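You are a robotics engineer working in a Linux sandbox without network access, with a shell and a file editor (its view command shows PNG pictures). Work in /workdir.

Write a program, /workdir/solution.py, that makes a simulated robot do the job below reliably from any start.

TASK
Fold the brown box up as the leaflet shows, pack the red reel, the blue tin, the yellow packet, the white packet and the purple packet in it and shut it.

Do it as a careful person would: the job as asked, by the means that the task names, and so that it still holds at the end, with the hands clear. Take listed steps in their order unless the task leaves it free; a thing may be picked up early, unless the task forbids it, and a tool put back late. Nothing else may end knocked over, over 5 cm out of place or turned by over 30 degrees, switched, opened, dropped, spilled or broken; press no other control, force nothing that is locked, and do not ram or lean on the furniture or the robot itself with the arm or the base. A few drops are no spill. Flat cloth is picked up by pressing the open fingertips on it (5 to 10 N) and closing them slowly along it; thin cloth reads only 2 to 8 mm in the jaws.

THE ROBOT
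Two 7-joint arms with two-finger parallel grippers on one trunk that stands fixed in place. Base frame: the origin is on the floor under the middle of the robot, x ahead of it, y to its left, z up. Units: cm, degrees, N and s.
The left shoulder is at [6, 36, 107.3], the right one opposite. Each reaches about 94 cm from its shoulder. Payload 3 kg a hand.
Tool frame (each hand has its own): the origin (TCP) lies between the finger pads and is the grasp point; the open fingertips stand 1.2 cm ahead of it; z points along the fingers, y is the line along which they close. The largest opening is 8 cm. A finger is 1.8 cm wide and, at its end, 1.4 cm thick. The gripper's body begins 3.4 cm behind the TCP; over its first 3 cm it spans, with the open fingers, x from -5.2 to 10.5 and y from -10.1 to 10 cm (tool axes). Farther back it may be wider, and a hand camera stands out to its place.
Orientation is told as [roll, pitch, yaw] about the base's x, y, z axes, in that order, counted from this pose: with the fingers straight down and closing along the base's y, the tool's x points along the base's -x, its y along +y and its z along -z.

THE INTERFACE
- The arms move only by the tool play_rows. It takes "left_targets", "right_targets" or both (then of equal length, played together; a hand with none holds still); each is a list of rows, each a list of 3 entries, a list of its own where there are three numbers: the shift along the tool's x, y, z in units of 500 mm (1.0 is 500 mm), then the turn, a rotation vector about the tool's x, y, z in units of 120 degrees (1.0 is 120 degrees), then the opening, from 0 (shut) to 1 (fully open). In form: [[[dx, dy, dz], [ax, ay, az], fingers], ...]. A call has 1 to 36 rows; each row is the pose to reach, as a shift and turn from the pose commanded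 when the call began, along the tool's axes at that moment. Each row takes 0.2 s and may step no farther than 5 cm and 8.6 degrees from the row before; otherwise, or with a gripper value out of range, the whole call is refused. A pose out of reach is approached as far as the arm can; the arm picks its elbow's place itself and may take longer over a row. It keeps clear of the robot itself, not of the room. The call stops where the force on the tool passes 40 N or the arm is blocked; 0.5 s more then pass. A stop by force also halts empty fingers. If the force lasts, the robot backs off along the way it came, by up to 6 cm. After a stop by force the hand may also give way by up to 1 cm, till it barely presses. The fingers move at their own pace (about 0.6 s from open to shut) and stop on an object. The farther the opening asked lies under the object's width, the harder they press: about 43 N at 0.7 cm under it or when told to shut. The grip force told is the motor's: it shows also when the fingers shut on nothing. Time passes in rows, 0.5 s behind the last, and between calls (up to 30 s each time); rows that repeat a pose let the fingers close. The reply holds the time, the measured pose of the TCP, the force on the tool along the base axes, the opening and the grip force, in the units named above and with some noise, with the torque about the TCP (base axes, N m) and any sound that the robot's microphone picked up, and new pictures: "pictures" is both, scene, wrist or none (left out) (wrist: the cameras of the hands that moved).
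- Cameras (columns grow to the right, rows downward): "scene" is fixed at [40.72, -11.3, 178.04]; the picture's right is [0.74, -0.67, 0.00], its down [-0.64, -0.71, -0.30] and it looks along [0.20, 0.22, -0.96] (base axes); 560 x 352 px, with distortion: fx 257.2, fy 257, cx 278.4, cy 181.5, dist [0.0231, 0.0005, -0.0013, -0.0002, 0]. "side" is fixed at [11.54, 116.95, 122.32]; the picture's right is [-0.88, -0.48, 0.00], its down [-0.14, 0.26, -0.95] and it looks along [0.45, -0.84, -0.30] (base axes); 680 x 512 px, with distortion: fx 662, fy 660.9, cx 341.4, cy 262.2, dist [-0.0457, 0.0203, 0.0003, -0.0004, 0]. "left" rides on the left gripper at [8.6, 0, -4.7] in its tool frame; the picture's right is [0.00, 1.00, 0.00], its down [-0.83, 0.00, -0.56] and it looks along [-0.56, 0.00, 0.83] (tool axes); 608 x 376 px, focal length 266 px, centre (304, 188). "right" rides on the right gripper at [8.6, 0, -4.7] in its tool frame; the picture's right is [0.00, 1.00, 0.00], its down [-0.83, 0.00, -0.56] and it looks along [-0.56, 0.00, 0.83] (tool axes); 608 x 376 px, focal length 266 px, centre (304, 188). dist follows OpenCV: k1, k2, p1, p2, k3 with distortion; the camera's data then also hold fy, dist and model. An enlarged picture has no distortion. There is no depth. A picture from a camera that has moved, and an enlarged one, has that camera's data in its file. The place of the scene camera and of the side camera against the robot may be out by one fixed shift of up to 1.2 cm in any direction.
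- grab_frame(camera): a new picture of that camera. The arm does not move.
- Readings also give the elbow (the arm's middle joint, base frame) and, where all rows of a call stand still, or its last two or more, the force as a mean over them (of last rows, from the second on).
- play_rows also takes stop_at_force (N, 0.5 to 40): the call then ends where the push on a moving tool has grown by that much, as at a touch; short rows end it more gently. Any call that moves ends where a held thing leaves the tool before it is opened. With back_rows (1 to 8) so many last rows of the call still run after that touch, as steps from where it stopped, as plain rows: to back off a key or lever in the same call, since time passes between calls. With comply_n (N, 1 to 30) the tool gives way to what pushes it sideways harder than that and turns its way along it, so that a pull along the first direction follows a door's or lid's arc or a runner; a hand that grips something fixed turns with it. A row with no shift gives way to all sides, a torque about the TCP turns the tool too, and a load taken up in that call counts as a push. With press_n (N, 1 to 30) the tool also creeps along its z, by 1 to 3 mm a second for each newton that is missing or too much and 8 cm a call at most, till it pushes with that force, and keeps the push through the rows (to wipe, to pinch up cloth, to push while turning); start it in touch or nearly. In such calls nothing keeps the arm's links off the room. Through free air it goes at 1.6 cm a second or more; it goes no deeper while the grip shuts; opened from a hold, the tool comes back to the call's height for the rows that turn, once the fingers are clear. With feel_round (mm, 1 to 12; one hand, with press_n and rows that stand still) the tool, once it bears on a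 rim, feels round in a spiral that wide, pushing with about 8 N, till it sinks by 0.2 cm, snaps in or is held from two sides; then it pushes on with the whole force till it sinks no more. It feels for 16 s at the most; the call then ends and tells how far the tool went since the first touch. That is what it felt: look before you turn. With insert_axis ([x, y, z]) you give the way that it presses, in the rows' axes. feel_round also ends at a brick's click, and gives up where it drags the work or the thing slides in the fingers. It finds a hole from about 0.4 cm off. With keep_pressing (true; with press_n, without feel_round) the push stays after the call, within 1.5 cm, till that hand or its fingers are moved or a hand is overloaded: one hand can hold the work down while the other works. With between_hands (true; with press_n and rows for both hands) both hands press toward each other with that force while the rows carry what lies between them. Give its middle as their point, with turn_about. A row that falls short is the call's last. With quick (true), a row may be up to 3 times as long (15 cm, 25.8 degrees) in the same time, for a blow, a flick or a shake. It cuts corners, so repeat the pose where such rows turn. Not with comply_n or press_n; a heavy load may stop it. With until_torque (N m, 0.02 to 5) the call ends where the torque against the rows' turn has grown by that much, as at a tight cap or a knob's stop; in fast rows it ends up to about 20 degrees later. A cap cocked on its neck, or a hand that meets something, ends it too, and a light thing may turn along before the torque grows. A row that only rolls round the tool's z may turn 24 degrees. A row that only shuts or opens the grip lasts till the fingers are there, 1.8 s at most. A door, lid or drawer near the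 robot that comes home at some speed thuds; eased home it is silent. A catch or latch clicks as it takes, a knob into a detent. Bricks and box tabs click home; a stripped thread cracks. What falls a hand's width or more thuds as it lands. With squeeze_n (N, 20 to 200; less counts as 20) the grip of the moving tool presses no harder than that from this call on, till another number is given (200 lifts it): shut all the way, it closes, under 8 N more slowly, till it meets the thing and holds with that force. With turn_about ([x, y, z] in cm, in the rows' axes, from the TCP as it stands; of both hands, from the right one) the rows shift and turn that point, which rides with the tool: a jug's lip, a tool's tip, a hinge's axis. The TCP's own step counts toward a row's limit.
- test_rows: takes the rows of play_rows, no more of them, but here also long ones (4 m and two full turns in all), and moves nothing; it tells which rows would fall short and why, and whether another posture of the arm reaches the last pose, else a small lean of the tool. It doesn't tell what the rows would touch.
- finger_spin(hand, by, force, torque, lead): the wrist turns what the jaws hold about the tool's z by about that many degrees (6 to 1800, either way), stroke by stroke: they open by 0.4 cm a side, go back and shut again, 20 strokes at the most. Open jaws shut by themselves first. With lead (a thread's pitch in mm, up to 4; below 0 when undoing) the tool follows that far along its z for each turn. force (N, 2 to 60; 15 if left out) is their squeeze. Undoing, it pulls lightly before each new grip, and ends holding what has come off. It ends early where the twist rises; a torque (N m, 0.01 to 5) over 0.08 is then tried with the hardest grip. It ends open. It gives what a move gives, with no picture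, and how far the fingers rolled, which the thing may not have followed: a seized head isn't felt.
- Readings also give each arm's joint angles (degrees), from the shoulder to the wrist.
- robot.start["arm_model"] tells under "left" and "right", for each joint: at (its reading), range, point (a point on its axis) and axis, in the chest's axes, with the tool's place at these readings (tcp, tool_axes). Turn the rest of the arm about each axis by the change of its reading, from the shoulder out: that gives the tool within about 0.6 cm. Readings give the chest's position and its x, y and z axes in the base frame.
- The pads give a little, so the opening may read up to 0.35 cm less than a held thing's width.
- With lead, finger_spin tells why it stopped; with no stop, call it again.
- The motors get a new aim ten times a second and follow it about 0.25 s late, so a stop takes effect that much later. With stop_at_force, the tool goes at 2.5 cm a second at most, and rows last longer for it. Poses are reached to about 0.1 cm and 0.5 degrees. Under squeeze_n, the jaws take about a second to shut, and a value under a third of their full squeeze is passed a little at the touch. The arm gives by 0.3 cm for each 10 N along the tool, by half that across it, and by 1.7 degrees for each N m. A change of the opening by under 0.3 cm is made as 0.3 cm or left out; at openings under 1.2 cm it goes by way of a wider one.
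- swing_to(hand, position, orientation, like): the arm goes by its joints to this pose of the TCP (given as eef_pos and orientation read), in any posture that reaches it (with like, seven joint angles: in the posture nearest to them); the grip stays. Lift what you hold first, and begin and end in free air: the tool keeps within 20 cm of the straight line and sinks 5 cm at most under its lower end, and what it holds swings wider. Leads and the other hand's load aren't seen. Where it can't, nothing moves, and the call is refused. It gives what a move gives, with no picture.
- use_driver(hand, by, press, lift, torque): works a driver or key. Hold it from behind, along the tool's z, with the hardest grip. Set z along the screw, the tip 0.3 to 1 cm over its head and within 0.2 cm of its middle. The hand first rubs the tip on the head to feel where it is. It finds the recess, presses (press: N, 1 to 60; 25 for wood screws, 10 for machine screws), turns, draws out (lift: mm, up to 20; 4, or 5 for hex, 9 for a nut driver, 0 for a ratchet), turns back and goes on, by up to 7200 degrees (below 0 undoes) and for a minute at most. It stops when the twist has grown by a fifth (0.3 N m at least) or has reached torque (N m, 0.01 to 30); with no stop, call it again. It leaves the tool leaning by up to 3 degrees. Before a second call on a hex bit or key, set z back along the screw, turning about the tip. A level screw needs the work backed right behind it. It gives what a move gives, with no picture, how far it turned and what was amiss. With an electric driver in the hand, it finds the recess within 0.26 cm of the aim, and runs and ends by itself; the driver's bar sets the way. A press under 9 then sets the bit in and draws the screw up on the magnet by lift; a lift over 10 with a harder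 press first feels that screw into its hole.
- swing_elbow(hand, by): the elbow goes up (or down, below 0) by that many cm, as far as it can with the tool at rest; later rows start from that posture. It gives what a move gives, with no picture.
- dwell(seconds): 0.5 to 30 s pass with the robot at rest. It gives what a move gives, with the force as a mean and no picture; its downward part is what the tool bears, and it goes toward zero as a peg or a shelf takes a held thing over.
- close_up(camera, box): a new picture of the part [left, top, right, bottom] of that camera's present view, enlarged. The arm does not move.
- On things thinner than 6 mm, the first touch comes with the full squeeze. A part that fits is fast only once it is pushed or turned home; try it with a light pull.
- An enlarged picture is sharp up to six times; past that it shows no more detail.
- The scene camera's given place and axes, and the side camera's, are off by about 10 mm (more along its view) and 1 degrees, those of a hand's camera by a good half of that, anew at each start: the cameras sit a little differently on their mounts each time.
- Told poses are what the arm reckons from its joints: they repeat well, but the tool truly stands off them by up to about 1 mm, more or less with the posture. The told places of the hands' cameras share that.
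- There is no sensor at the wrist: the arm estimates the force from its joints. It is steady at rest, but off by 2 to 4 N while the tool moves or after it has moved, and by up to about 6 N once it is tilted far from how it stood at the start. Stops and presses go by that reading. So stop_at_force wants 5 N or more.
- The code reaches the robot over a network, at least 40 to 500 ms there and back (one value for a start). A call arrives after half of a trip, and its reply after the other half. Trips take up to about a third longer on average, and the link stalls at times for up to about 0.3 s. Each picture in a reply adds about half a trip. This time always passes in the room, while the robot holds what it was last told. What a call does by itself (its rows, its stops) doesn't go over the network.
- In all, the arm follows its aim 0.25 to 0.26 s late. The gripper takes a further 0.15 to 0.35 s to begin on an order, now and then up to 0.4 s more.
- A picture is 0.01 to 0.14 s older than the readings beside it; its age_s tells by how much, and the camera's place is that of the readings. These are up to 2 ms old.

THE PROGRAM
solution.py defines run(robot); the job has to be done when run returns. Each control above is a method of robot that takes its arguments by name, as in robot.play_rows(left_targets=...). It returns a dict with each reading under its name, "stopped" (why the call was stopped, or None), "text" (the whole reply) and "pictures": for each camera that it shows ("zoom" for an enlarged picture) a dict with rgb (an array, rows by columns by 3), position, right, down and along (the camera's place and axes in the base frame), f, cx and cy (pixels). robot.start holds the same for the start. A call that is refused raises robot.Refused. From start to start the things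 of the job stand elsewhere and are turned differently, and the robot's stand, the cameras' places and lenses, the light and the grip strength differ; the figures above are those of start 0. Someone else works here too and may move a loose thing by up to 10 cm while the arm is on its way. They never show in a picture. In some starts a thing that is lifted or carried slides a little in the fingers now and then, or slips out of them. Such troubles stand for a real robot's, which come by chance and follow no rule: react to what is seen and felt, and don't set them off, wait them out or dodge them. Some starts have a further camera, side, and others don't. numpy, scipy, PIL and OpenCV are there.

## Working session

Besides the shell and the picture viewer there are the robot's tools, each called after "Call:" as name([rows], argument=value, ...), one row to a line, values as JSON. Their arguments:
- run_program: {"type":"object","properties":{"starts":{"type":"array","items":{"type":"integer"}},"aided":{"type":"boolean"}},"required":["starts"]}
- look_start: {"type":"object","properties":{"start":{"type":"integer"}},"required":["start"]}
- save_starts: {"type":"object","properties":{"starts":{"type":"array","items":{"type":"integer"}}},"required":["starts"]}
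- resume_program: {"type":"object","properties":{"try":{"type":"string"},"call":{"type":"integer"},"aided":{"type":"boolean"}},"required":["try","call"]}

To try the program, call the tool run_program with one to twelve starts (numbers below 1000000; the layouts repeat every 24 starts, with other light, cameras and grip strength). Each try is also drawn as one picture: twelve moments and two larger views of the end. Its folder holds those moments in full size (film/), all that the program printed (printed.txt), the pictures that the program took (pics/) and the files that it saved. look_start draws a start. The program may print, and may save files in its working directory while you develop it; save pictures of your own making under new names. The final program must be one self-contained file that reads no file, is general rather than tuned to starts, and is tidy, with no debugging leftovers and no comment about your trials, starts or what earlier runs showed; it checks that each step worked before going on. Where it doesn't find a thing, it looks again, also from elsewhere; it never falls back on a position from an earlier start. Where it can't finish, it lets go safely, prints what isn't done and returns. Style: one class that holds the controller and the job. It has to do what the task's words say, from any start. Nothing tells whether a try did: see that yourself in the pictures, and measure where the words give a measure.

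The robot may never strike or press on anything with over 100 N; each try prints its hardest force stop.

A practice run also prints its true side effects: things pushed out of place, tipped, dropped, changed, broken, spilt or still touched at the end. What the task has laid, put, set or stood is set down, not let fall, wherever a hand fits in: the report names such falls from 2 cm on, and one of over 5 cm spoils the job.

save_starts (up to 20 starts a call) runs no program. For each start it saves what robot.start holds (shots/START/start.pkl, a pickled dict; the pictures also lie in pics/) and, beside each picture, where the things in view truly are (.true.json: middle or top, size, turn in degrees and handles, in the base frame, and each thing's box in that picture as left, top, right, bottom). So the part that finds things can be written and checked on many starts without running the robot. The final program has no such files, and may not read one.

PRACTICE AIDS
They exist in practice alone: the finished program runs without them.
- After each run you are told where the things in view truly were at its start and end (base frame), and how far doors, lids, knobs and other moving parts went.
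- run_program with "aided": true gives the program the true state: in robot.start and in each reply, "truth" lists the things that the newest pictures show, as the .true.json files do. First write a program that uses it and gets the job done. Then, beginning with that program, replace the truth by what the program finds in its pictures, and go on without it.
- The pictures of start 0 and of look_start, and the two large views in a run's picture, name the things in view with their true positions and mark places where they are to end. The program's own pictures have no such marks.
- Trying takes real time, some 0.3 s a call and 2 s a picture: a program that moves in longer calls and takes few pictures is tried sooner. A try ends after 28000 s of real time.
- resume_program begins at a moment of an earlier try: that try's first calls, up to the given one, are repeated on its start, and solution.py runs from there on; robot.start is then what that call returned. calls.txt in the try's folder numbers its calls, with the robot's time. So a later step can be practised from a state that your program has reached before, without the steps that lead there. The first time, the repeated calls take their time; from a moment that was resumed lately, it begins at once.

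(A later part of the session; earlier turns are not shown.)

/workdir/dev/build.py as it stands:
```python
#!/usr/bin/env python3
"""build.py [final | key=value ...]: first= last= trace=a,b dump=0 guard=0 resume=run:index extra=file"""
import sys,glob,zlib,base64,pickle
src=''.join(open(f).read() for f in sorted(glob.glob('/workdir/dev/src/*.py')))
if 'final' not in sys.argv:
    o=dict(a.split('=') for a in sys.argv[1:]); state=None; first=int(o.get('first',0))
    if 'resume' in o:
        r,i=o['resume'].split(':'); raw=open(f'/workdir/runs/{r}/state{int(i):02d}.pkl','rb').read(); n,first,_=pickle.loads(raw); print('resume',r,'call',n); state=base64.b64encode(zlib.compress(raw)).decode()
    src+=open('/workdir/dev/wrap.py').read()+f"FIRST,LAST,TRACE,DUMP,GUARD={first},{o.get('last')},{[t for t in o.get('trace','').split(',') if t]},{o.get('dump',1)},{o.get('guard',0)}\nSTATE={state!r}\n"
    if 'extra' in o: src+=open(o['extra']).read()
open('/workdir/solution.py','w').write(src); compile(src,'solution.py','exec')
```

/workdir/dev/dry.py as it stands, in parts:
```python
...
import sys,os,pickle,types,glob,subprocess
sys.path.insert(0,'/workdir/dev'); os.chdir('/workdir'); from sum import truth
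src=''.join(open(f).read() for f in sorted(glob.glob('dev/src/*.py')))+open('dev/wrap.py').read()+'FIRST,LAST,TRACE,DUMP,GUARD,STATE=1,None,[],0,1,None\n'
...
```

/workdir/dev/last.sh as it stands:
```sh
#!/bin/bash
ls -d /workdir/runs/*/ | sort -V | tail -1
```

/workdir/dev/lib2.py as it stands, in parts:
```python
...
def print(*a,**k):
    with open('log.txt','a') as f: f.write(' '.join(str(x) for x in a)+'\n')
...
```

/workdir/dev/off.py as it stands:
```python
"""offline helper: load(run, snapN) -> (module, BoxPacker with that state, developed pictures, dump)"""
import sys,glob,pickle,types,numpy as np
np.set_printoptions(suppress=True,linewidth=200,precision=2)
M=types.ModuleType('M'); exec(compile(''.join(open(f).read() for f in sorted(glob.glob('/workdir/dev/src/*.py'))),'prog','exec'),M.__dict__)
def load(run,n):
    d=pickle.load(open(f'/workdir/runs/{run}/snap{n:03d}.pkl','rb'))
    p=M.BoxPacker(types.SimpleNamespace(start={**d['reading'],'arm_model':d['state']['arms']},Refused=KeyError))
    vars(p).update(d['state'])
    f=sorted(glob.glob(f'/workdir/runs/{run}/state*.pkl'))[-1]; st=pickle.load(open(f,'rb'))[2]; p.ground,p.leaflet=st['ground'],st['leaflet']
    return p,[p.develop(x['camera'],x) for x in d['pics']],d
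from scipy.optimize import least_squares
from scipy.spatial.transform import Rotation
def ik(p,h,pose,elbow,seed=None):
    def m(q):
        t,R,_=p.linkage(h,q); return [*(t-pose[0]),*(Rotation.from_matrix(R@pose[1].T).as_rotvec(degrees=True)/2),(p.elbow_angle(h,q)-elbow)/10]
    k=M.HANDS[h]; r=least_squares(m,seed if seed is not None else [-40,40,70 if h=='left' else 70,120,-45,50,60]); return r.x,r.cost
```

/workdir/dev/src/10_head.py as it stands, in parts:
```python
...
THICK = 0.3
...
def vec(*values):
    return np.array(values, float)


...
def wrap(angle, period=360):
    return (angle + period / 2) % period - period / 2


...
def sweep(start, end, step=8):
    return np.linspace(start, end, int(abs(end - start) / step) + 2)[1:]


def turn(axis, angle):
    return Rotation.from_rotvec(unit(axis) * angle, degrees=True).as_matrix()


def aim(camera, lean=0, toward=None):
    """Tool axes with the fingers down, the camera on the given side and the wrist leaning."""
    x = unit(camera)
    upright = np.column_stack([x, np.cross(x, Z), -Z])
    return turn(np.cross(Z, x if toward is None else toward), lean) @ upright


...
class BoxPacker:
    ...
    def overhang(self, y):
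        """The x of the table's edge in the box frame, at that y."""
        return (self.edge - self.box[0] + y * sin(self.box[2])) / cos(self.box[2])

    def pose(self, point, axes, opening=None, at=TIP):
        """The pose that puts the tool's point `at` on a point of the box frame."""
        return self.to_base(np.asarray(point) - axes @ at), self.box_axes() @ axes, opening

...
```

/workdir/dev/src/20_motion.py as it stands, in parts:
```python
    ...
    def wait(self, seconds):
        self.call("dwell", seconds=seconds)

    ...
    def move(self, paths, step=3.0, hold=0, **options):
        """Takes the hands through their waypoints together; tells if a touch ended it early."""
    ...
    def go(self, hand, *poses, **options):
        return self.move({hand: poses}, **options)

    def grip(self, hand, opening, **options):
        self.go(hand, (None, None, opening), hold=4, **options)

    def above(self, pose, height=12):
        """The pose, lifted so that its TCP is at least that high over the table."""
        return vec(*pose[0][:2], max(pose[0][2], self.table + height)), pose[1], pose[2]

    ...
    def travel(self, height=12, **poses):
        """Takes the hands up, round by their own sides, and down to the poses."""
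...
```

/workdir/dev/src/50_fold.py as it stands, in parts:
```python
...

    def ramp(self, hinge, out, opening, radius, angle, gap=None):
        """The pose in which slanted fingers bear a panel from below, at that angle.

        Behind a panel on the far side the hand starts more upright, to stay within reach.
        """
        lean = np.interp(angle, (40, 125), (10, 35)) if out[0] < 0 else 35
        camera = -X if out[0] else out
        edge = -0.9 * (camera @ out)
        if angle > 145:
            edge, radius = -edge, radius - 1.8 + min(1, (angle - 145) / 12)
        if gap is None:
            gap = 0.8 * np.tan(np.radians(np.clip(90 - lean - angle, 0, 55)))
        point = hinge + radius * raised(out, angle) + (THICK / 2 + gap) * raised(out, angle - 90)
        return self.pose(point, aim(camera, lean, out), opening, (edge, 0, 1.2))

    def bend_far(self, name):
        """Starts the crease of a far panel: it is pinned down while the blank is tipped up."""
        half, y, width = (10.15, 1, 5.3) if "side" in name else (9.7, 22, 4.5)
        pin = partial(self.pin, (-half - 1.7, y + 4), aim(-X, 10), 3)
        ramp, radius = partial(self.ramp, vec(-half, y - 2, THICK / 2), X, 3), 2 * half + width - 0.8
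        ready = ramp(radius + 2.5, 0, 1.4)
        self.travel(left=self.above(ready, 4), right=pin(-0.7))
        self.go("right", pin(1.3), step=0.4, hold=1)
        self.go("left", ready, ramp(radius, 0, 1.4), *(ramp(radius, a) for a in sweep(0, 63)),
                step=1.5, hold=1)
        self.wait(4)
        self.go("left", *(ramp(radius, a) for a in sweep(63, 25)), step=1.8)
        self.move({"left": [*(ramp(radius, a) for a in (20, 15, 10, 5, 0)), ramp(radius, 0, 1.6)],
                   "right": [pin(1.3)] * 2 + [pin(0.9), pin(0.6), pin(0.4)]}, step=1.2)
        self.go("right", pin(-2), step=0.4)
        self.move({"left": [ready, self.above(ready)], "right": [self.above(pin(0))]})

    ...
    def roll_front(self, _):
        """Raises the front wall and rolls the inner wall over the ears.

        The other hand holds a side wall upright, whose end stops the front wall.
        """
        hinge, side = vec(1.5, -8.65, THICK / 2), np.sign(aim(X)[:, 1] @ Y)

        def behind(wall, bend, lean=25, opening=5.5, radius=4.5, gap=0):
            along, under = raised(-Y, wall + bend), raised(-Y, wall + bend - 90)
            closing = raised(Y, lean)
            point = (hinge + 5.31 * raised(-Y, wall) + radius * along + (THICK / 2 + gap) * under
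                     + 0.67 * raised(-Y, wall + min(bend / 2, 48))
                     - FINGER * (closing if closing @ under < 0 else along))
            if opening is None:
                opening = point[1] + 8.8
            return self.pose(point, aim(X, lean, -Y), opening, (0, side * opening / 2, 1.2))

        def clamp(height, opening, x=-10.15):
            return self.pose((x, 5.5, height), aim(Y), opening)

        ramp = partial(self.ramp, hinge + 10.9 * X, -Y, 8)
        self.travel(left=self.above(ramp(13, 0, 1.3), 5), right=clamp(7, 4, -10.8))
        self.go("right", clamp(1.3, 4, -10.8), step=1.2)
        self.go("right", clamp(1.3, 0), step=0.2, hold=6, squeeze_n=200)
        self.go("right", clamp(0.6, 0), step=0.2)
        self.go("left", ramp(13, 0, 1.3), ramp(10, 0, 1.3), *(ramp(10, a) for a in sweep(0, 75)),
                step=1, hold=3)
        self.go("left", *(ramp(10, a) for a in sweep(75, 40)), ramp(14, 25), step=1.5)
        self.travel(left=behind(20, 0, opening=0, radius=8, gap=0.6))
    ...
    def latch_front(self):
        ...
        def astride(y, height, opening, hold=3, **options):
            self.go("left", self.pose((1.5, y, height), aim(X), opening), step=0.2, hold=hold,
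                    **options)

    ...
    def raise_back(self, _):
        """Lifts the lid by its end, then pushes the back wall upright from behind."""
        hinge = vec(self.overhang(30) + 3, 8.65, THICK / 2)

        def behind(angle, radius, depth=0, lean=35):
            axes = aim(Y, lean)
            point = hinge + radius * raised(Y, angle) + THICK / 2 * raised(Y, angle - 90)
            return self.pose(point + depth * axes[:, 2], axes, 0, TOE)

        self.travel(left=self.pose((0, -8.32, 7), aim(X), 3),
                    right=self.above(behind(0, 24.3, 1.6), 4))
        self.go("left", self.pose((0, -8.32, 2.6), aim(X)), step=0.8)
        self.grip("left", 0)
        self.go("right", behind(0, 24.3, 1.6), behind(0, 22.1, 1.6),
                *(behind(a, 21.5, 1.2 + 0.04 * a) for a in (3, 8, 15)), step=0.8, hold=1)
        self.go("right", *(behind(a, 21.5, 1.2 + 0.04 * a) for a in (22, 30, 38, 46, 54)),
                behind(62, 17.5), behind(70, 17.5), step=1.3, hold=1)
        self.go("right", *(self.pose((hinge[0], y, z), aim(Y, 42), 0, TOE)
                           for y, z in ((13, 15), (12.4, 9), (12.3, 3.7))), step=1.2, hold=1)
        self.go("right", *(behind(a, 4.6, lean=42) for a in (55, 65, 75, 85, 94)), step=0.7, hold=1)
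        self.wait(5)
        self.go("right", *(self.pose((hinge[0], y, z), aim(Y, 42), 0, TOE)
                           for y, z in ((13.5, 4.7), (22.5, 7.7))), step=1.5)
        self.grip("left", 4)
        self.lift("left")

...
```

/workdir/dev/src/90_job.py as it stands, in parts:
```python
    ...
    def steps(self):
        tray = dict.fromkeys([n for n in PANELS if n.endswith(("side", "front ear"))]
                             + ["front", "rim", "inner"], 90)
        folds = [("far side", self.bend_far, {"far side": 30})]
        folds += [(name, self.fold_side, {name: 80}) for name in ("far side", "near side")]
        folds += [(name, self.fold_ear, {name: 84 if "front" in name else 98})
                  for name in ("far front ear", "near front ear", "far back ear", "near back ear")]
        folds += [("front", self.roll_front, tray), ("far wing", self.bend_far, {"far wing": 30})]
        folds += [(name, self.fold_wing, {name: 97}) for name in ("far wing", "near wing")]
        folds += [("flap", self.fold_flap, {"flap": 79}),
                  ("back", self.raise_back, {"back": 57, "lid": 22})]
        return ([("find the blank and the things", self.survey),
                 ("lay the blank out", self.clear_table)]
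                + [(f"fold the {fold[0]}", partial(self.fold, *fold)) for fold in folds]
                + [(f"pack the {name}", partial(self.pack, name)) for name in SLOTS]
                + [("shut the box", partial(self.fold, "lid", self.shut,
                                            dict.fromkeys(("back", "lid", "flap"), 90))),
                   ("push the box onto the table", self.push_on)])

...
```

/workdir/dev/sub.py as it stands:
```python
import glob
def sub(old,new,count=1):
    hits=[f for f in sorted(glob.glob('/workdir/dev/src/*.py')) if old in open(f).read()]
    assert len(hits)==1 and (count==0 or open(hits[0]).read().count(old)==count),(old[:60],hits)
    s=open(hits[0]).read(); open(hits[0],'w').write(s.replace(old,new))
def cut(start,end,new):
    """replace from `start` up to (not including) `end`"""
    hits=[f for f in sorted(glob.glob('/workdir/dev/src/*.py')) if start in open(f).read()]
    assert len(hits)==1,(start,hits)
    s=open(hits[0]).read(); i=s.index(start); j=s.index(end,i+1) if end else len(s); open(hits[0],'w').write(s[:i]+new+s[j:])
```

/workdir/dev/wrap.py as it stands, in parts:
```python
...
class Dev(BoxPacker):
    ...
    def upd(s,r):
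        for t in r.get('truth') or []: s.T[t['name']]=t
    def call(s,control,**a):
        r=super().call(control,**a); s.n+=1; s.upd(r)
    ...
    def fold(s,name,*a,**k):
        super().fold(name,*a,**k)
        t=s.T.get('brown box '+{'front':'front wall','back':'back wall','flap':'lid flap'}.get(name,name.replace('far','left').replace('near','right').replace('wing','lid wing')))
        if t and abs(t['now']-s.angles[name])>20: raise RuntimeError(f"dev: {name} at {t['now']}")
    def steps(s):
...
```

```bash
cd /workdir && cat > /tmp/ed.py <<'E'
import sys; sys.path.insert(0,'/workdir/dev')
from sub import *
sub("vec(1.5, -8.65, THICK / 2)","vec(2.5, -8.65, THICK / 2)")
sub("self.pose((1.5, y, height)","self.pose((2.5, y, height)")
sub("self.pose((x, 5.5, height)","self.pose((x, 6, height)")
sub("partial(self.ramp, hinge + 10.9 * X, -Y, 8)","partial(self.ramp, vec(self.overhang(-20) + 3.5, *hinge[1:]), -Y, 0)")
E
python3 /tmp/ed.py; sed -n 1,60p dev/dry.py
```

```text
"""geometry dry run with a fake robot: dry.py layout"""
import sys,os,pickle,types,glob,subprocess
sys.path.insert(0,'/workdir/dev'); os.chdir('/workdir'); from sum import truth
src=''.join(open(f).read() for f in sorted(glob.glob('dev/src/*.py')))+open('dev/wrap.py').read()+'FIRST,LAST,TRACE,DUMP,GUARD,STATE=1,None,[],0,1,None\n'
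exec(src)
def log(*a):
    if not str(a[0]).startswith('==') or not os.environ.get('Q'): print(*a)
class Fake:
    class Refused(Exception): pass
    def __init__(s,n):
        s.start=pickle.load(open(f'/workdir/shots/{n}/start.pkl','rb')); s.r=dict(s.start); s.r['text']=''; s.far={}; s.q={h:np.array([-64,28,88,132,-37,53,-43.]) for h in HANDS}; s.bad={}
    def play_rows(s,**a):
        for h in HANDS:
            rows=a.get(h+'_targets')
            if not rows: continue
            p=np.array(s.r[h+'_eef_pos']); R=Rotation.from_euler('xyz',s.r[h+'_orientation'],degrees=True).as_matrix()@DOWN
            prev=np.zeros(3),Rotation.identity()
            for d,t,w in rows:
                cur=np.array(d)*50,Rotation.from_rotvec(np.array(t)*120,degrees=True)
                assert np.linalg.norm(cur[0]-prev[0])<5 and np.degrees((prev[1].inv()*cur[1]).magnitude())<8.6; prev=cur
                q=p+R@cur[0]; S=R@cur[1].as_matrix(); v=q-S[:,2]*20.7-(6,36*HANDS[h],107.3); ax=v@S[:,2]; rad=np.linalg.norm(v-ax*S[:,2])
                reach=np.hypot(ax,rad-8.8); k=(h,where())
                if reach>70.3 and reach>s.far.get(k,0)+.3: s.far[k]=reach; print(f'   reach {reach:.1f}',*k)
                if IK:
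                    def m(j):
                        t,Rj,_=s.d.linkage(h,j); return [*(t-q),*(Rotation.from_matrix(Rj@S.T).as_rotvec(degrees=True)/2),(BoxPacker.elbow_angle(s.d,h,j)-30)/10]
                    j=s.q[h]=least_squares(m,s.q[h],method='lm',max_nfev=40).x; lo,hi=np.transpose(s.d.arms[h]['range']); mg=np.minimum(j-lo,hi-j); mg[[0,2]]=99
                    if mg.min()<min(14,s.bad.get((s.d.step,h),(99,))[0]): s.bad[(s.d.step,h)]=(round(mg.min()),k[1],'J%d'%(mg.argmin()+1),j.round())
            s.r[h+'_eef_pos']=q; s.r[h+'_orientation']=Rotation.from_matrix(S@DOWN).as_euler('xyz',degrees=True); s.r[h+'_width']=w*8; N=len(rows)
        s.r['t']+=N*.2+.8; return dict(s.r)
    def dwell(s,seconds): s.r['t']+=seconds; return dict(s.r)
class Dry(Dev):
    def spread_elbow(s,h): pass
    def elbow_angle(s,h,j): return 30
    def snap(s,*c): return []
    def fit_box(s,*a,**k): s.count=99; return 99
    def tr(s,*a): pass
    def refine_item(s,*a): return True
    def check_grip(s,*a): pass
    def packed(s,n): return True
    def measure(s,n,*a): return s.angles[n]
    def slide(s,n,h,plan,*a):
        w=plan(); print(f'   slide {n} {h} {w[0].round()} -> {w[-1].round()} {len(w)}'); super().slide(n,h,plan,*a)
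    def drag(s,p): print('   drag',p[0].round(),p[-1].round()); super().drag(p); s.box=p[0]+(p[-1]-p[0])/1.05
if __name__=='__main__':
  IK=os.environ.get('IK'); EDGE=os.environ.get('EDGE')
  LAST=int(sys.argv[1]) or None
  for n in map(int,sys.argv[2:]):
    T=truth(n); d=Dry(Fake(n)); d.table=74.; d.box=vec(*T['brown box']['centre'][:2],T['brown box']['yaw'])
    sc=d.develop('scene',d.robot.start['pictures']['scene']); d.edge=float(EDGE or d.find_edge([sc])); d.robot.d=d; d.step=''; d.map_table([sc])
    g=d.grid(); rows=d.ground[(g[:,0,0]>d.edge+5)&(g[:,0,0]<d.edge+40)].mean(0)>.2; d.ground=rows&(g[...,0]>d.edge)&~d.leaflet
    d.items={k:vec(*T[k]['centre'][:2],T[k]['yaw']) for k in ITEMS}; print('LAYOUT',n,round(d.edge,1)); os.chdir('/tmp')
    d.park(*HANDS); d.work(); os.chdir('/workdir')
    for k,v in d.robot.bad.items(): print('  limit',*k,*v)
```

```bash
cd /workdir && sed -i "s/s.r\['text'\]=''; s.far/s.r['text']='click'; s.far/" dev/dry.py && Q=1 IK=1 EDGE=45 python3 dev/dry.py 15 18 2>&1 | tail -12; python3 dev/build.py resume=054_start9:9 trace=roll_front last=15
```

```text
   #184 ! raise_back/wait: click
   #185 ! raise_back: click
   #186 ! raise_back/grip: click
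   #187 ! raise_back/lift: click
   #188 ! look/look/travel: click
The box is folded, packed and shut.
  limit fold the far side left 13 bend_far/travel J4 [-85.  31. 106. 161. -81.  37. -50.]
  limit fold the near side left 13 fold_side/crease/travel J4 [-85.  31. 106. 161. -81.  36. -50.]
  limit fold the near front ear left 10 fold_ear/travel J4 [-76.  30.  83. 164. -79.   8. -11.]
  limit fold the near back ear right 11 fold_ear/travel J4 [-76.  30.  87. 163. -69.  12. -17.]
  limit fold the front left 11 roll_front/travel J4 [ -89.   30.   89.  163.   18.   17. -108.]
  limit fold the back right 11 raise_back J4 [ -85.   30.   92.  163.   19.   15. -102.]
resume 054_start9 call 225
```

Call:
resume_program(try="054_start9", call=225, aided=true)

```text
start 9: the program ran to its end; ended at 642 s after 68 calls; force stops 0; side effects: parcel right dust is still touched; picture: runs/061_start9/film.png
truly, at the start (base frame, cm): brown box middle [66.5, 3.1, 74.1], turned 153.0 degrees; red reel middle [76.9, 34.7, 74.9], turned -82.0 degrees; brown box inside top [66.4, 2.9, 74.3], turned 153.0 degrees; blue tin middle [93.0, 42.9, 74.9], turned 72.0 degrees; yellow packet middle [64.1, 34.8, 74.9], turned -116.0 degrees; white packet middle [90.7, -40.4, 74.8], turned -73.0 degrees; purple packet middle [64.8, -38.2, 74.9], turned -97.0 degrees; brown box left lid wing middle [66.8, -22.3, 74.1], turned to 0.0 degrees (shut 90.0, open 0.0); brown box lid middle [56.5, -16.6, 74.1], turned to -0.0 degrees (shut 90.0, open 0.0); brown box lid flap middle [51.8, -25.9, 74.1], turned to 0.0 degrees (shut 90.0, open 0.0); brown box left back ear middle [72.8, -12.7, 74.1], turned to 0.0 degrees (shut 90.0, open 0.0); brown box back wall middle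 [61.3, -7.0, 74.1], turned to -0.0 degrees (shut 90.0, open 0.0); brown box right lid wing middle [45.8, -11.6, 74.1], turned to 0.0 degrees (shut 90.0, open 0.0); brown box right back ear middle [50.0, -1.1, 74.1], turned to 0.0 degrees (shut 90.0, open 0.0); brown box left side middle [77.9, -2.7, 74.1], turned to 0.0 degrees (shut 90.0, open 0.0); brown box right side middle [55.0, 8.9, 74.1], turned to 0.0 degrees (shut 90.0, open 0.0)
truly, at the end (base frame, cm): brown box middle [61.5, 3.0, 82.8], turned 175.0 degrees; red reel middle [76.9, 34.7, 74.9], turned -82.0 degrees; brown box inside top [61.6, 2.9, 82.9], turned 175.0 degrees; blue tin middle [79.2, 44.7, 74.9], turned 74.0 degrees; yellow packet middle [64.1, 34.8, 74.9], turned -116.0 degrees; white packet middle [80.4, -44.6, 74.8], turned -72.0 degrees; purple packet middle [65.4, -40.6, 74.9], turned -97.0 degrees; brown box right lid wing middle [55.1, -18.8, 93.9], turned to 1.7 degrees (shut 90.0, open 0.0); brown box lid middle [61.7, -19.0, 84.2], turned to -1.6 degrees (shut 90.0, open 0.0); brown box lid flap middle [61.9, -29.4, 84.9], turned to 0.3 degrees (shut 90.0, open 0.0); brown box left lid wing middle [69.1, -19.9, 75.4], turned to 29.1 degrees (shut 90.0, open 0.0); brown box right back ear middle [59.5, -4.8, 90.7], turned to 91.5 degrees (shut 90.0, open 0.0); brown box back wall middle [61.5, -8.3, 83.5], turned to 3.1 degrees (shut 90.0, open 0.0); brown box left back ear middle [67.7, -5.3, 78.8], turned to 94.8 degrees (shut 90.0, open 0.0); brown box right side middle [57.9, 3.6, 92.7], turned to 89.2 degrees (shut 90.0, open 0.0); brown box left side middle [69.5, 2.6, 76.0], turned to 90.0 degrees (shut 90.0, open 0.0)
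truly, parts that move: brown box left lid wing turns from 90 (shut) to 0 (open) degrees: 0 at the start, 0 to 53.8 on the way, 29.1 at the end; brown box lid turns from 90 (shut) to 0 (open) degrees: -0 at the start, -2.7 to -0 on the way, -1.6 at the end; brown box lid flap turns from 90 (shut) to 0 (open) degrees: 0 at the start, 0 to 0.3 on the way, 0.3 at the end; brown box left back ear turns from 90 (shut) to 0 (open) degrees: 0 at the start, 0 to 95 on the way, 94.8 at the end; brown box back wall turns from 90 (shut) to 0 (open) degrees: -0 at the start, -0 to 3.1 on the way, 3.1 at the end; brown box right lid wing turns from 90 (shut) to 0 (open) degrees: 0 at the start, 0 to 2.7 on the way, 1.7 at the end; brown box right back ear turns from 90 (shut) to 0 (open) degrees: 0 at the start, 0 to 92 on the way, 91.5 at the end; brown box left side turns from 90 (shut) to 0 (open) degrees: 0 at the start, 0 to 90.3 on the way, 90 at the end
Stopped: a pose is out of reach. Not done: fold the far wing, fold the far wing, fold the near wing, fold the flap, fold the back
```

```bash
cd /workdir && cat $(dev/last.sh)/log.txt | cut -c1-200
```

```text
== 9 fold the front (call 225, t 510)
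  #229 t517 r[-10.8   6.    1.2] F[ 0.  2. -2.] w4.1 [56.3, 2.0, 74.2] 180.0 0 lBaEa=95 lFrEa=84 lLiWi=1 lSi=78 rFrEa=84
  #231 t521 r[-10.2   6.    1.3] F[ 1.  2. -2.] w0.3 [56.3, 2.0, 74.2] -180.0 0 lSi=90
  #233 t523 r[-10.2   5.9   1.3] F[ 2.  4. 10.] w0.3 [56.3, 2.0, 74.2] -180.0 0 
  #235 t530 l[  8.6 -12.2   9.3] F[-1. -4. -2.] w0.0 [56.3, 1.9, 74.2] -179.0 0 BaWa=1 FrWa=67 InWa=7 lFrEa=88 rSi=78 WaTo=7
  #237 t534 l[  8.6 -22.3   5.1] F[-1. -1. -3.] w0.0 [56.4, 2.0, 74.2] -180.0 0 FrWa=31 InWa=1 lFrEa=85 WaTo=1
  #241 t545 l[  2.6 -13.3   8.9] F[-1. -3. -2.] w5.5 [56.4, 1.9, 74.2] -180.0 0 FrWa=80 InWa=5 lFrEa=89 rBaEa=92 rFrEa=87 WaTo=6
  #243 t549 l[ 2.6 -8.1  6.9] F[ 2. -4.  3.] w5.5 [56.4, 1.9, 74.1] -179.0 0 FrWa=91 InWa=19 lFrEa=93 rFrEa=96 WaTo=35
  #245 t552 l[ 2.5 -7.4  5.2] F[ 2. -5.  7.] w5.5 [56.4, 1.9, 74.1] -179.0 0 InWa=55 lFrEa=94 rFrEa=95 rSi=79 WaTo=30
  #247 t554 l[ 2.5 -7.9  5.1] F[ 2. -2. 13.] w5.5 [56.4, 1.9, 74.1] -179.0 0 InWa=88 lFrEa=90 rFrEa=92 rSi=81 WaTo=23
  #249 t557 l[ 2.5 -7.2  4.4] F[ 3. -5. 18.] w3.0 [56.4, 2.1, 74.1] -180.0 0 InWa=100 rSi=83 WaTo=26
  #251 t559 l[ 2.4 -7.6  3.9] F[ 3. -4. 19.] w2.3 [56.4, 2.1, 74.1] -180.0 0 InWa=112 rFrEa=91 rSi=85 WaTo=31
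   #252 ! roll_front/latch_front: stopped in row 11 (left hand): the held thing left the tool; the commanded pose is now the measured one
  #253 t563 l[ 2.5 -7.8  1.8] F[-1.  2.  1.] w2.1 [56.4, 2.1, 74.2] 180.0 0 InWa=122 rFrEa=90 rSi=87 WaTo=41
  #255 t566 l[ 2.5 -7.9  1.5] F[1. 2. 5.] w2.1 [56.4, 2.1, 74.1] 180.0 0 InWa=124
  #257 t569 l[ 2.4 -7.7  1.3] F[ 7. -3. 27.] w2.9 [56.4, 2.0, 74.2] 180.0 0 InWa=101 WaTo=60
  #259 t571 l[ 2.4 -7.5  1. ] F[ 6. -2. 26.] w2.8 [56.5, 2.0, 74.2] 180.0 0 InWa=72 rSi=89 WaTo=89
  #261 t576  [56.5, 2.0, 74.2] 180.0 0 InWa=71
  #263 t579 l[ 2.5 -7.6  1.5] F[ 0. -2.  0.] w2.9 [56.4, 2.1, 74.2] 180.0 0 FrWa=88 InWa=88 rSi=88 WaTo=71
  #265 t583 l[ 2.5 -8.4  1.4] F[-1.  1.  4.] w0.9 [56.4, 2.1, 74.2] 180.0 0 FrWa=90 InWa=110
  #267 t586 l[ 2.5 -8.4  1.3] F[ 7. -3. 27.] w0.9 [56.4, 2.1, 74.2] 180.0 0 
  #269 t590 l[ 2.5 -8.4  1.3] F[ 0. -1.  2.] w3.0 [56.4, 2.0, 74.2] -180.0 0 InWa=108
   #270 ! roll_front/latch_front: heard: click, click
  #271 t593 l[ 2.5 -8.4  1.5] F[-1. -2. -1.] w3.0 [56.4, 2.0, 74.2] -180.0 0 InWa=97 WaTo=82
  #273 t596 l[ 2.4 -8.3  0.9] F[ 7. -7. 26.] w3.0 [56.4, 1.9, 74.1] -180.0 0 InWa=91 rFrEa=90 rSi=89 WaTo=88
  #275 t600 l[ 2.4 -8.4  1.5] F[-0. -3. -2.] w3.0 [56.4, 2.0, 74.2] -180.0 0 rFrEa=90
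  #277 t603 r[-10.3   5.9   1.2] F[ 1.  1. -1.] w3.0 [56.4, 2.0, 74.1] -180.0 0 
  #279 t606 l[ 2.5 -8.4 10.7] F[-0. -1. -2.] w3.0 r[-10.3   5.9  11.4] F[ 0.  1. -1.] w3.0 [56.4, 2.0, 74.1] -180.0 0 
  #284 t614 look [ 56.49   2.05 180.29] n470 [56.4, 2.0, 74.1] -180.0 0 Li=-2
== 10 fold the far wing (call 284, t 614)
   #288 ! bend_far: left hand out of reach, approached as far as the arm can: row 31 (row 31: the arm would meet the other arm; short by 0.8 cm and 0.0 degrees)
  #288 WITHDRAW a pose is out of reach ['f', 'fold', 'fold', 'bend_far', 'go', 'move']
  #289 t632  [61.1, 2.0, 82.8] -180.0 59 BaWa=2 lLiWi=53 rLiWi=3
END call 293 t 642
```

```bash
cd /workdir && python3 - <<'E'
import pickle,numpy as np
np.set_printoptions(suppress=True,precision=1,linewidth=150)
s=pickle.load(open('shots/9/start.pkl','rb'))
for h in('left','right'):
    a=s['arm_model'][h]; print(h,a['at'],a['range']); print(np.c_[a['point'],a['axis']]); print(a['tcp'])
E
sed -n 285,290p runs/061_start9/calls.txt | cut -c1-400; ls runs/061_start9 runs/061_start9/film
```

```text
left [-48.02, -16.19, 0.87, 148.12, 0.28, 48.0, -47.45] [[-164.0, 164.0], [-99.0, 99.0], [-164.0, 164.0], [6.0, 174.0], [-164.0, 164.0], [-33.0, 179.0], [-209.0, 119.0]]
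[[ 6.  36.   0.   0.   0.  -1. ]
 [ 6.  36.   0.  -0.7  0.7  0. ]
 [ 0.1 29.4 30.4  0.2  0.2 -1. ]
 [ 5.5 35.2 32.6 -0.7  0.7  0. ]
 [28.6 60.3 13.1 -0.5 -0.5  0.7]
 [28.6 60.3 13.1 -0.7  0.7  0. ]
 [34.6 66.8  2.4 -0.  -0.   1. ]]
[34.57, 66.82, -7.56]
right [10.71, 8.49, 4.42, 112.92, -0.78, 58.64, 15.44] [[-164.0, 164.0], [-99.0, 99.0], [-164.0, 164.0], [6.0, 174.0], [-164.0, 164.0], [-33.0, 179.0], [-209.0, 119.0]]
[[  6.  -36.    0.    0.    0.    1. ]
 [  6.  -36.    0.   -0.2   1.    0. ]
 [ 10.6 -35.1  31.2   0.1   0.    1. ]
 [ 18.5 -33.   30.   -0.3   1.    0. ]
 [ 54.2 -23.2  17.1   0.8   0.2  -0.5]
 [ 54.2 -23.2  17.1  -0.3   1.   -0. ]
 [ 62.7 -20.9   6.4  -0.   -0.   -1. ]]
[62.7, -20.86, -3.62]
285 620.2 s play_rows
286 622.5 s play_rows
287 624.5 s play_rows
288 631.5 s play_rows
289 631.9 s grab_frame
290 634.1 s play_rows
runs/061_start9:
calls.txt
film
film.png
log.txt
pics
printed.txt
snap001.pkl
solution.py
state09.pkl
state10.pkl

runs/061_start9/film:
00_509s.png
01_523s.png
02_534s.png
03_552s.png
04_557s.png
05_566s.png
06_572s.png
07_584s.png
08_590s.png
09_601s.png
10_607s.png
11_642s.png
```

View /workdir/runs/061_start9/film.png

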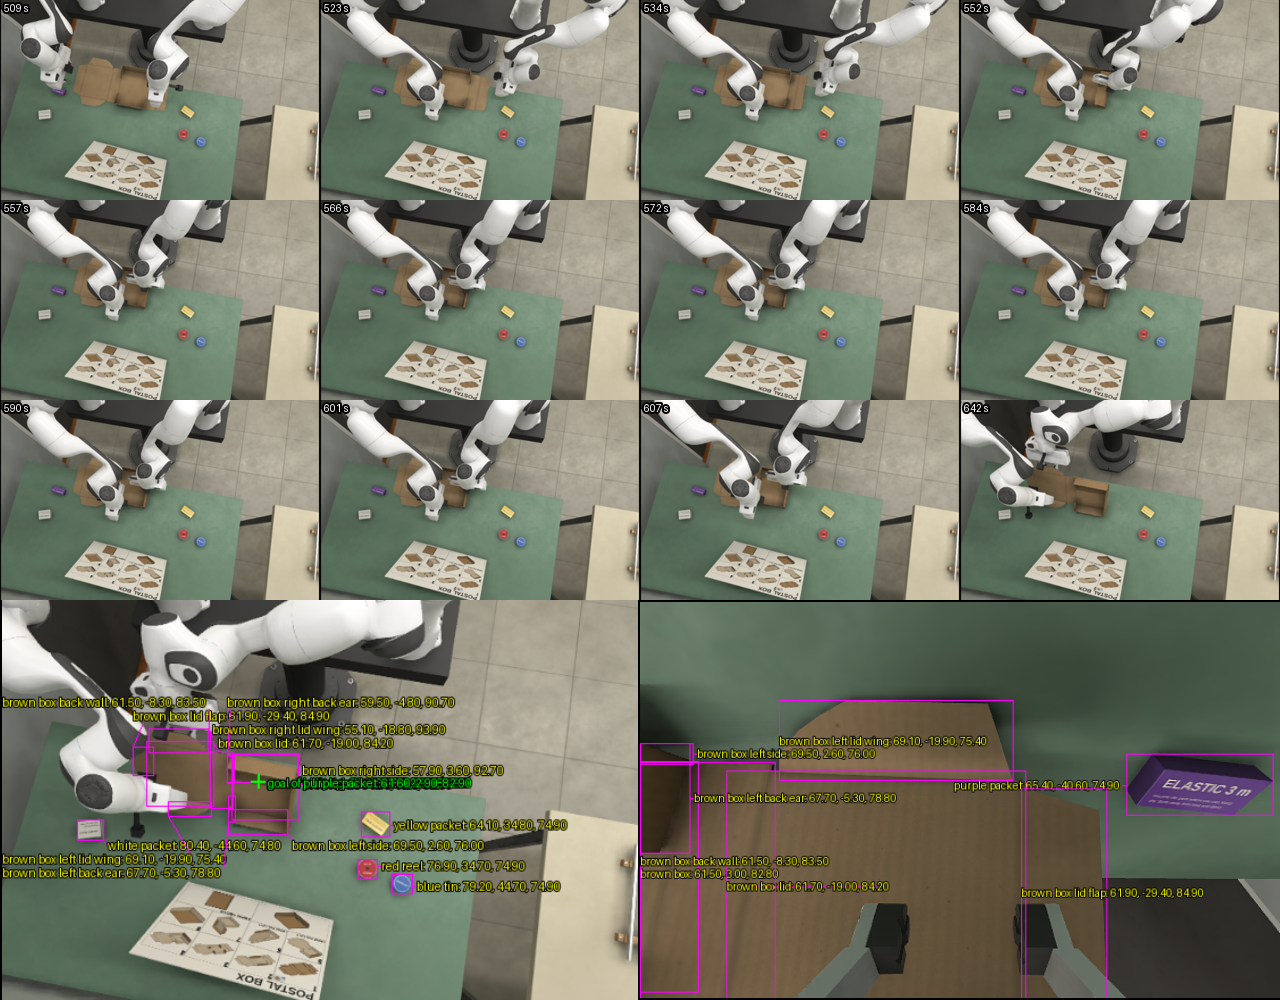

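```bash
cd /workdir && cat > /tmp/ed.py <<'E'
import sys; sys.path.insert(0,'/workdir/dev')
from sub import *
sub("def ramp(self, hinge, out, opening, radius, angle, gap=None):","def ramp(self, hinge, out, opening, radius, angle, gap=None, roll=0):")
sub("return self.pose(point, aim(camera, lean, out), opening, (edge, 0, 1.2))","return self.pose(point, aim(camera, lean, out) @ turn(X, roll), opening, (edge, 0, 1.2))")
cut('        half, y, width = (10.15, 1, 5.3)','        self.move({"left": [*(ramp(radius, a) for a in (20','''        half, width, y, roll = (10.15, 5.3, 1, 0) if "side" in name else (9.7, 4.5, 22, -18)
        pin = partial(self.pin, (-half - 1.7, y + 4), aim(-X, 10), 3)
        ramp = partial(self.ramp, vec(-half, y - 1, THICK / 2), X, 0, roll=roll)
        radius = 2 * half + width - 0.8
        ready = ramp(radius + 2.5, 0, 1.4)
        self.travel(left=self.above(ready, 4), right=pin(-0.7))
        self.go("right", pin(1.3), step=0.4, hold=1)
        self.go("left", ready, ramp(radius, 0, 1.4), *(ramp(radius, a) for a in sweep(0, 60)),
                step=1.5, hold=1)
        self.wait(4)
        self.go("left", *(ramp(radius, a) for a in sweep(60, 25)), step=1.8)
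''')
E
python3 /tmp/ed.py; python3 - <<'E'
import sys; sys.path.insert(0,'/workdir/dev')
from off import M
import numpy as np
R=M.aim(-M.X,35,M.X)@M.turn(M.X,-18); print('wrist dir in box frame',-R[:,2])
E
```

```text
wrist dir in box frame [ 0.55 -0.31  0.78]
```

```bash
cd /workdir && python3 dev/build.py resume=061_start9:10 trace=bend_far,crease,raise_back guard=1
```

```text
resume 061_start9 call 284
```

Call:
resume_program(try="061_start9", call=284, aided=true)

```text
start 9: the program ran to its end; ended at 849 s after 114 calls; force stops 0; side effects: none; picture: runs/062_start9/film.png
truly, at the start (base frame, cm): brown box middle [66.5, 3.1, 74.1], turned 153.0 degrees; red reel middle [76.9, 34.7, 74.9], turned -82.0 degrees; brown box inside top [66.4, 2.9, 74.3], turned 153.0 degrees; blue tin middle [93.0, 42.9, 74.9], turned 72.0 degrees; yellow packet middle [64.1, 34.8, 74.9], turned -116.0 degrees; white packet middle [90.7, -40.4, 74.8], turned -73.0 degrees; purple packet middle [64.8, -38.2, 74.9], turned -97.0 degrees; brown box left lid wing middle [66.8, -22.3, 74.1], turned to 0.0 degrees (shut 90.0, open 0.0); brown box lid middle [56.5, -16.6, 74.1], turned to -0.0 degrees (shut 90.0, open 0.0); brown box lid flap middle [51.8, -25.9, 74.1], turned to 0.0 degrees (shut 90.0, open 0.0); brown box left back ear middle [72.8, -12.7, 74.1], turned to 0.0 degrees (shut 90.0, open 0.0); brown box back wall middle [61.3, -7.0, 74.1], turned to -0.0 degrees (shut 90.0, open 0.0); brown box right lid wing middle [45.8, -11.6, 74.1], turned to 0.0 degrees (shut 90.0, open 0.0); brown box right back ear middle [50.0, -1.1, 74.1], turned to 0.0 degrees (shut 90.0, open 0.0); brown box left side middle [77.9, -2.7, 74.1], turned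 to 0.0 degrees (shut 90.0, open 0.0); brown box right side middle [55.0, 8.9, 74.1], turned to 0.0 degrees (shut 90.0, open 0.0)
truly, at the end (base frame, cm): brown box middle [55.8, 1.9, 74.1], turned 180.0 degrees; red reel middle [76.9, 34.7, 74.9], turned -82.0 degrees; brown box inside top [55.8, 1.7, 74.3], turned 180.0 degrees; blue tin middle [79.2, 44.7, 74.9], turned 74.0 degrees; yellow packet middle [64.1, 34.8, 74.9], turned -116.0 degrees; white packet middle [80.4, -44.6, 74.8], turned -72.0 degrees; purple packet middle [65.4, -40.6, 74.9], turned -97.0 degrees; brown box lid flap middle [55.7, -16.2, 93.7], turned to 78.9 degrees (shut 90.0, open 0.0); brown box lid middle [55.7, -14.3, 85.1], turned to 19.7 degrees (shut 90.0, open 0.0); brown box wall top middle [55.8, 10.3, 79.5], turned to 84.7 degrees (shut 90.0, open 0.0); brown box left lid wing middle [65.2, -12.6, 86.3], turned to 96.1 degrees (shut 90.0, open 0.0); brown box front wall middle [55.8, 10.6, 76.8], turned to 89.5 degrees (shut 90.0, open 0.0); brown box inner wall middle [55.8, 9.9, 76.9], turned to 94.5 degrees (shut 90.0, open 0.0); brown box left front ear middle [63.1, 10.2, 76.8], turned to 89.6 degrees (shut 90.0, open 0.0); brown box right lid wing middle [46.2, -12.6, 86.3], turned to 94.9 degrees (shut 90.0, open 0.0); brown box right front ear middle [48.6, 10.3, 76.8], turned to 89.6 degrees (shut 90.0, open 0.0)
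truly, parts that move: brown box left lid wing turns from 90 (shut) to 0 (open) degrees: 0 at the start, -0.1 to 161.8 on the way, 96.1 at the end; brown box lid turns from 90 (shut) to 0 (open) degrees: -0 at the start, -1.5 to 42.6 on the way, 19.7 at the end; brown box lid flap turns from 90 (shut) to 0 (open) degrees: 0 at the start, 0 to 134.7 on the way, 78.9 at the end; brown box left back ear turns from 90 (shut) to 0 (open) degrees: 0 at the start, 0 to 95 on the way, 94.9 at the end; brown box back wall turns from 90 (shut) to 0 (open) degrees: -0 at the start, -0 to 90.5 on the way, 90.5 at the end; brown box right lid wing turns from 90 (shut) to 0 (open) degrees: 0 at the start, 0 to 159.5 on the way, 94.9 at the end; brown box right back ear turns from 90 (shut) to 0 (open) degrees: 0 at the start, 0 to 92 on the way, 91.7 at the end; brown box left side turns from 90 (shut) to 0 (open) degrees: 0 at the start, 0 to 90.3 on the way, 90 at the end
Stopped: dev: back at 90.5. Not done: fold the back, pack the yellow packet, pack the purple packet, pack the white packet, pack the red reel, pack the blue tin, shut the box, push the box onto the table
```

```bash
cd /workdir && cat $(dev/last.sh)/log.txt | cut -c1-200
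```

```text
== 10 fold the far wing (call 284, t 615)
  #288 t625 r[-11.5  25.9   0.3] F[10.  4. 24.] w3.0 [56.5, 2.0, 74.3] -180.0 1 BaWa=1 FrWa=90 InWa=92 lBaEa=95 lFrEa=90 lSi=90 rBaEa=92 rFrEa=90 rSi=89 WaTo=88
  #290 t634 l[ 2.9 21.  19.5] F[ 3. -2. -5.] w0.0 [61.5, 2.1, 82.8] -179.0 58 lLiWi=57 Li=-1 rLiWi=3
  #292 t639  [61.5, 2.0, 82.9] -179.0 58 
  #294 t643 l[12.3 20.9  8.8] F[ 1. -2. -0.] w0.0 [57.8, 2.1, 78.4] 180.0 24 lLiWi=23 rLiWi=2
  #296 t647 l[14.3 20.9 -2.3] F[-1. -1. -1.] w0.0 r[-11.7  25.9   0.4] F[-2.  1.  5.] w3.0 [57.3, 2.2, 76.8] 180.0 14 lLiWi=14 Li=-0
  #298 t650 r[-11.4  26.    2.5] F[ 1.  0. -1.] w3.0 [56.8, 2.1, 74.1] 180.0 0 lLiWi=24
  #300 t653 l[16.7 20.9 10.9] F[ 0. -0. -2.] w0.0 r[-11.4  26.   10.8] F[ 1. -1. -1.] w3.0 [56.8, 2.1, 74.1] 180.0 0 
  #304 t658 look [ 56.86   2.23 179.68] n385 [56.8, 2.1, 74.1] 180.0 0 
== 11 fold the far wing (call 304, t 658)
  #313 t675 look [ 55.67   2.07 179.86] n404 [55.6, 2.0, 74.1] 180.0 0 BaWa=-0
  #317 t686 l[ 1.  22.   0.4] F[ 6. -6. 20.] w4.0 [55.7, 1.9, 74.2] 180.0 0 
  #319 t693 r[-6.4 23.8  2. ] F[ 0. -0.  2.] w4.0 [55.7, 1.8, 74.2] 180.0 0 lLiWi=155
  #321 t694 r[-6.3 23.8  1.7] F[-0. -0.  2.] w4.0 [55.7, 1.8, 74.2] 180.0 0 lLiWi=161
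  #323 t701  [55.7, 1.8, 74.2] 180.0 0 
  #325 t704 r[-11.6  23.8   3.5] F[ 1. -0. -1.] w4.0 [55.7, 1.8, 74.2] 180.0 0 lLiWi=96
  #327 t707 l[ 1.1 22.  10.7] F[-1. -1. -1.] w4.0 r[-12.2  23.8  10.9] F[ 2. -0. -1.] w4.0 [55.7, 1.9, 74.1] 180.0 0 
  #331 t712 look [ 55.78   1.93 179.65] n417 [55.7, 1.9, 74.1] 180.0 0 
== 12 fold the near wing (call 331, t 712)
  #335 t724 r[-2.1 22.   0.4] F[ 8.  5. 22.] w4.0 [55.7, 1.9, 74.2] 180.0 0 
  #337 t732 l[ 6.7 23.9  1.8] F[ 9. -1.  1.] w4.1 [55.9, 1.9, 74.2] 180.0 1 rLiWi=152
  #339 t734 l[ 6.7 23.9  1.8] F[ 8. -1.  1.] w4.1 [55.9, 1.9, 74.2] 180.0 1 
  #341 t736 l[ 6.1 23.8  1.7] F[ 6. -0.  3.] w4.0 [55.9, 1.9, 74.2] 180.0 1 rLiWi=159
  #343 t742  [55.9, 1.9, 74.2] 180.0 1 
  #345 t745 l[11.6 23.7  3. ] F[ 1. -1. -1.] w4.1 [55.9, 1.9, 74.2] 180.0 1 rLiWi=95
  #347 t748 l[12.1 23.7 10.9] F[ 3. -2. -3.] w4.1 r[-2.  22.  10.8] F[-0.  1. -1.] w4.0 [55.8, 1.9, 74.1] 180.0 0 
  #351 t754 look [ 55.92   1.96 179.8 ] n354 [55.8, 1.9, 74.1] 180.0 0 
== 13 fold the flap (call 351, t 754)
  #355 t764 l[-1.  22.   0.4] F[ 4. -4. 18.] w8.0 [55.9, 1.8, 74.2] 180.0 1 
  #357 t772 r[ 6.9 28.5  2.5] F[-0.  3.  1.] w0.0 [55.9, 1.8, 74.2] 180.0 1 LiFl=134
  #359 t778  [55.9, 1.8, 74.2] 180.0 1 
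  #361 t781 r[ 6.9 32.8  2.9] F[-1.  1.  0.] w0.0 [55.9, 1.8, 74.2] 180.0 1 LiFl=79
  #363 t784 l[-0.9 21.9 10.7] F[-1. -2. -1.] w8.0 r[ 6.9 34.  11. ] F[-1.  0. -1.] w0.0 [55.8, 1.9, 74.1] 180.0 0 
  #367 t788 look [ 55.92   1.93 179.79] n275 [55.8, 1.9, 74.1] 180.0 0 
== 14 fold the back (call 367, t 788)
  #371 t798 l[ 0.  -8.4  2.6] F[-1. -1.  1.] w3.1 [55.8, 1.9, 74.1] 180.0 0 
  #373 t801 l[ 0.  -8.4  2.6] F[-1. -2.  1.] w1.0 [55.8, 1.9, 74.2] 180.0 0 InWa=93
  #375 t807 r[ 7.6 29.1  3.5] F[-1.  3. -3.] w0.0 [55.8, 2.0, 74.2] 180.0 0 Li=6
  #377 t812 r[ 7.6 15.5 16. ] F[-0.  3. -2.] w0.0 [55.8, 1.9, 74.3] 180.0 1 FrWa=90 Li=43
  #379 t817 r[ 7.5 13.   3.1] F[ 1.  2. -1.] w0.0 [55.8, 2.0, 74.2] 180.0 0 BaWa=48 InWa=94 Li=37 WaTo=87
  #381 t821 r[7.5 9.2 4.1] F[-0.  5. -1.] w0.0 [55.7, 2.0, 74.2] 179.0 0 BaWa=90
  #383 t827  [55.7, 2.1, 74.2] 179.0 0 
  #385 t831 r[ 7.5 23.1  7.1] F[-2.  1. -0.] w0.0 [55.8, 1.9, 74.2] 180.0 0 Li=20
  #387 t834 l[ 0.  -8.4  2.6] F[-2. -2. -0.] w4.0 [55.8, 1.9, 74.1] 180.0 0 FrWa=90 WaTo=85
  #389 t836 l[ 0.  -8.4 10.7] F[ 2. -2. -1.] w4.0 [55.8, 1.9, 74.1] 180.0 0 
  #393 t841 look [ 55.88   2.   179.65] n195 [55.8, 1.9, 74.1] 180.0 0 
  #393 WITHDRAW dev: back at 90.5 ['work', 'f', 'fold']
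  #394 t841  [55.8, 1.9, 74.1] 180.0 0 
END call 398 t 849
```

```bash
cd /workdir && python3 - <<'E'
import sys; sys.path.insert(0,'/workdir/dev')
from sub import *
sub('{"back": 57, "lid": 22}','{"back": 45, "lid": 20}')
sub('{"far wing": 30}','{"far wing": 25}')
sub('''        self.go("left", self.pose((0, -8.32, 2.6), aim(X)), step=0.8)
        self.grip("left", 0)
''','''        self.go("left", self.pose((0, -8.32, 1.6), aim(X)), step=0.8)
        self.go("left", self.pose((0, -8.3, 0.1), aim(X)), step=0.2, hold=1)
        self.grip("left", 0)
''')
s=open('dev/wrap.py').read()
s=s.replace("        for t in r.get('truth') or []: s.T[t['name']]=t","        for t in r.get('truth') or []: s.T[t['name']]=t\n        if r.get('truth'): s.fresh={t['name'] for t in r['truth']}")
s=s.replace("if t and abs(t['now']-s.angles[name])>20","if t and t['name'] in s.fresh and abs(t['now']-s.angles[name])>20")
open('dev/wrap.py','w').write(s)
E
python3 dev/build.py resume=062_start9:14 trace=shut,push_on guard=1
```

```text
resume 062_start9 call 367
```

Call:
resume_program(try="062_start9", call=367, aided=true)

```text
start 9: the program ran to its end; ended at 1259 s after 184 calls; force stops 0; side effects: none; picture: runs/063_start9/film.png
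truly, at the start (base frame, cm): brown box middle [66.5, 3.1, 74.1], turned 153.0 degrees; red reel middle [76.9, 34.7, 74.9], turned -82.0 degrees; brown box inside top [66.4, 2.9, 74.3], turned 153.0 degrees; blue tin middle [93.0, 42.9, 74.9], turned 72.0 degrees; yellow packet middle [64.1, 34.8, 74.9], turned -116.0 degrees; white packet middle [90.7, -40.4, 74.8], turned -73.0 degrees; purple packet middle [64.8, -38.2, 74.9], turned -97.0 degrees; brown box left lid wing middle [66.8, -22.3, 74.1], turned to 0.0 degrees (shut 90.0, open 0.0); brown box lid middle [56.5, -16.6, 74.1], turned to -0.0 degrees (shut 90.0, open 0.0); brown box lid flap middle [51.8, -25.9, 74.1], turned to 0.0 degrees (shut 90.0, open 0.0); brown box left back ear middle [72.8, -12.7, 74.1], turned to 0.0 degrees (shut 90.0, open 0.0); brown box back wall middle [61.3, -7.0, 74.1], turned to -0.0 degrees (shut 90.0, open 0.0); brown box right lid wing middle [45.8, -11.6, 74.1], turned to 0.0 degrees (shut 90.0, open 0.0); brown box right back ear middle [50.0, -1.1, 74.1], turned to 0.0 degrees (shut 90.0, open 0.0); brown box left side middle [77.9, -2.7, 74.1], turned to 0.0 degrees (shut 90.0, open 0.0); brown box right side middle [55.0, 8.9, 74.1], turned to 0.0 degrees (shut 90.0, open 0.0)
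truly, at the end (base frame, cm): brown box middle [61.9, 39.2, 74.1], turned -180.0 degrees; red reel middle [66.7, 35.5, 75.2], turned -121.0 degrees; brown box inside top [61.9, 39.1, 74.3], turned -180.0 degrees; blue tin middle [58.9, 37.4, 75.2], turned 37.0 degrees; yellow packet middle [56.3, 43.2, 75.2], turned -80.0 degrees; white packet middle [63.5, 42.3, 75.1], turned 76.0 degrees; purple packet middle [68.1, 42.0, 75.2], turned -96.0 degrees; brown box right side middle [51.8, 39.2, 76.8], turned to 89.2 degrees (shut 90.0, open 0.0); brown box wall top middle [61.9, 47.6, 79.5], turned to 85.6 degrees (shut 90.0, open 0.0); brown box right back ear middle [54.8, 30.9, 76.8], turned to 91.0 degrees (shut 90.0, open 0.0); brown box inner wall middle [61.9, 47.2, 76.9], turned to 93.6 degrees (shut 90.0, open 0.0); brown box front wall middle [61.9, 47.9, 76.8], turned to 89.5 degrees (shut 90.0, open 0.0); brown box right front ear middle [54.6, 47.5, 76.8], turned to 89.6 degrees (shut 90.0, open 0.0); brown box back wall middle [62.0, 28.1, 75.2], turned to 22.5 degrees (shut 90.0, open 0.0); brown box left back ear middle [69.2, 31.2, 76.8], turned to 93.9 degrees (shut 90.0, open 0.0); brown box left side middle [72.1, 39.3, 76.8], turned to 90.0 degrees (shut 90.0, open 0.0)
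truly, parts that move: brown box left lid wing turns from 90 (shut) to 0 (open) degrees: 0 at the start, -0.1 to 161.8 on the way, 96 at the end; brown box lid turns from 90 (shut) to 0 (open) degrees: -0 at the start, -1.5 to 46.8 on the way, 16.9 at the end; brown box lid flap turns from 90 (shut) to 0 (open) degrees: 0 at the start, 0 to 134.7 on the way, 79.3 at the end; brown box left back ear turns from 90 (shut) to 0 (open) degrees: 0 at the start, 0 to 94.9 on the way, 93.9 at the end; brown box back wall turns from 90 (shut) to 0 (open) degrees: -0 at the start, -0 to 90.6 on the way, 22.5 at the end; brown box right lid wing turns from 90 (shut) to 0 (open) degrees: 0 at the start, 0 to 159.5 on the way, 89.8 at the end; brown box right back ear turns from 90 (shut) to 0 (open) degrees: 0 at the start, 0 to 93.3 on the way, 91 at the end; brown box left side turns from 90 (shut) to 0 (open) degrees: 0 at the start, 0 to 90 on the way, 90 at the end
Stopped: the blue tin can't be slid out of the way. Not done: shut the box, push the box onto the table
```

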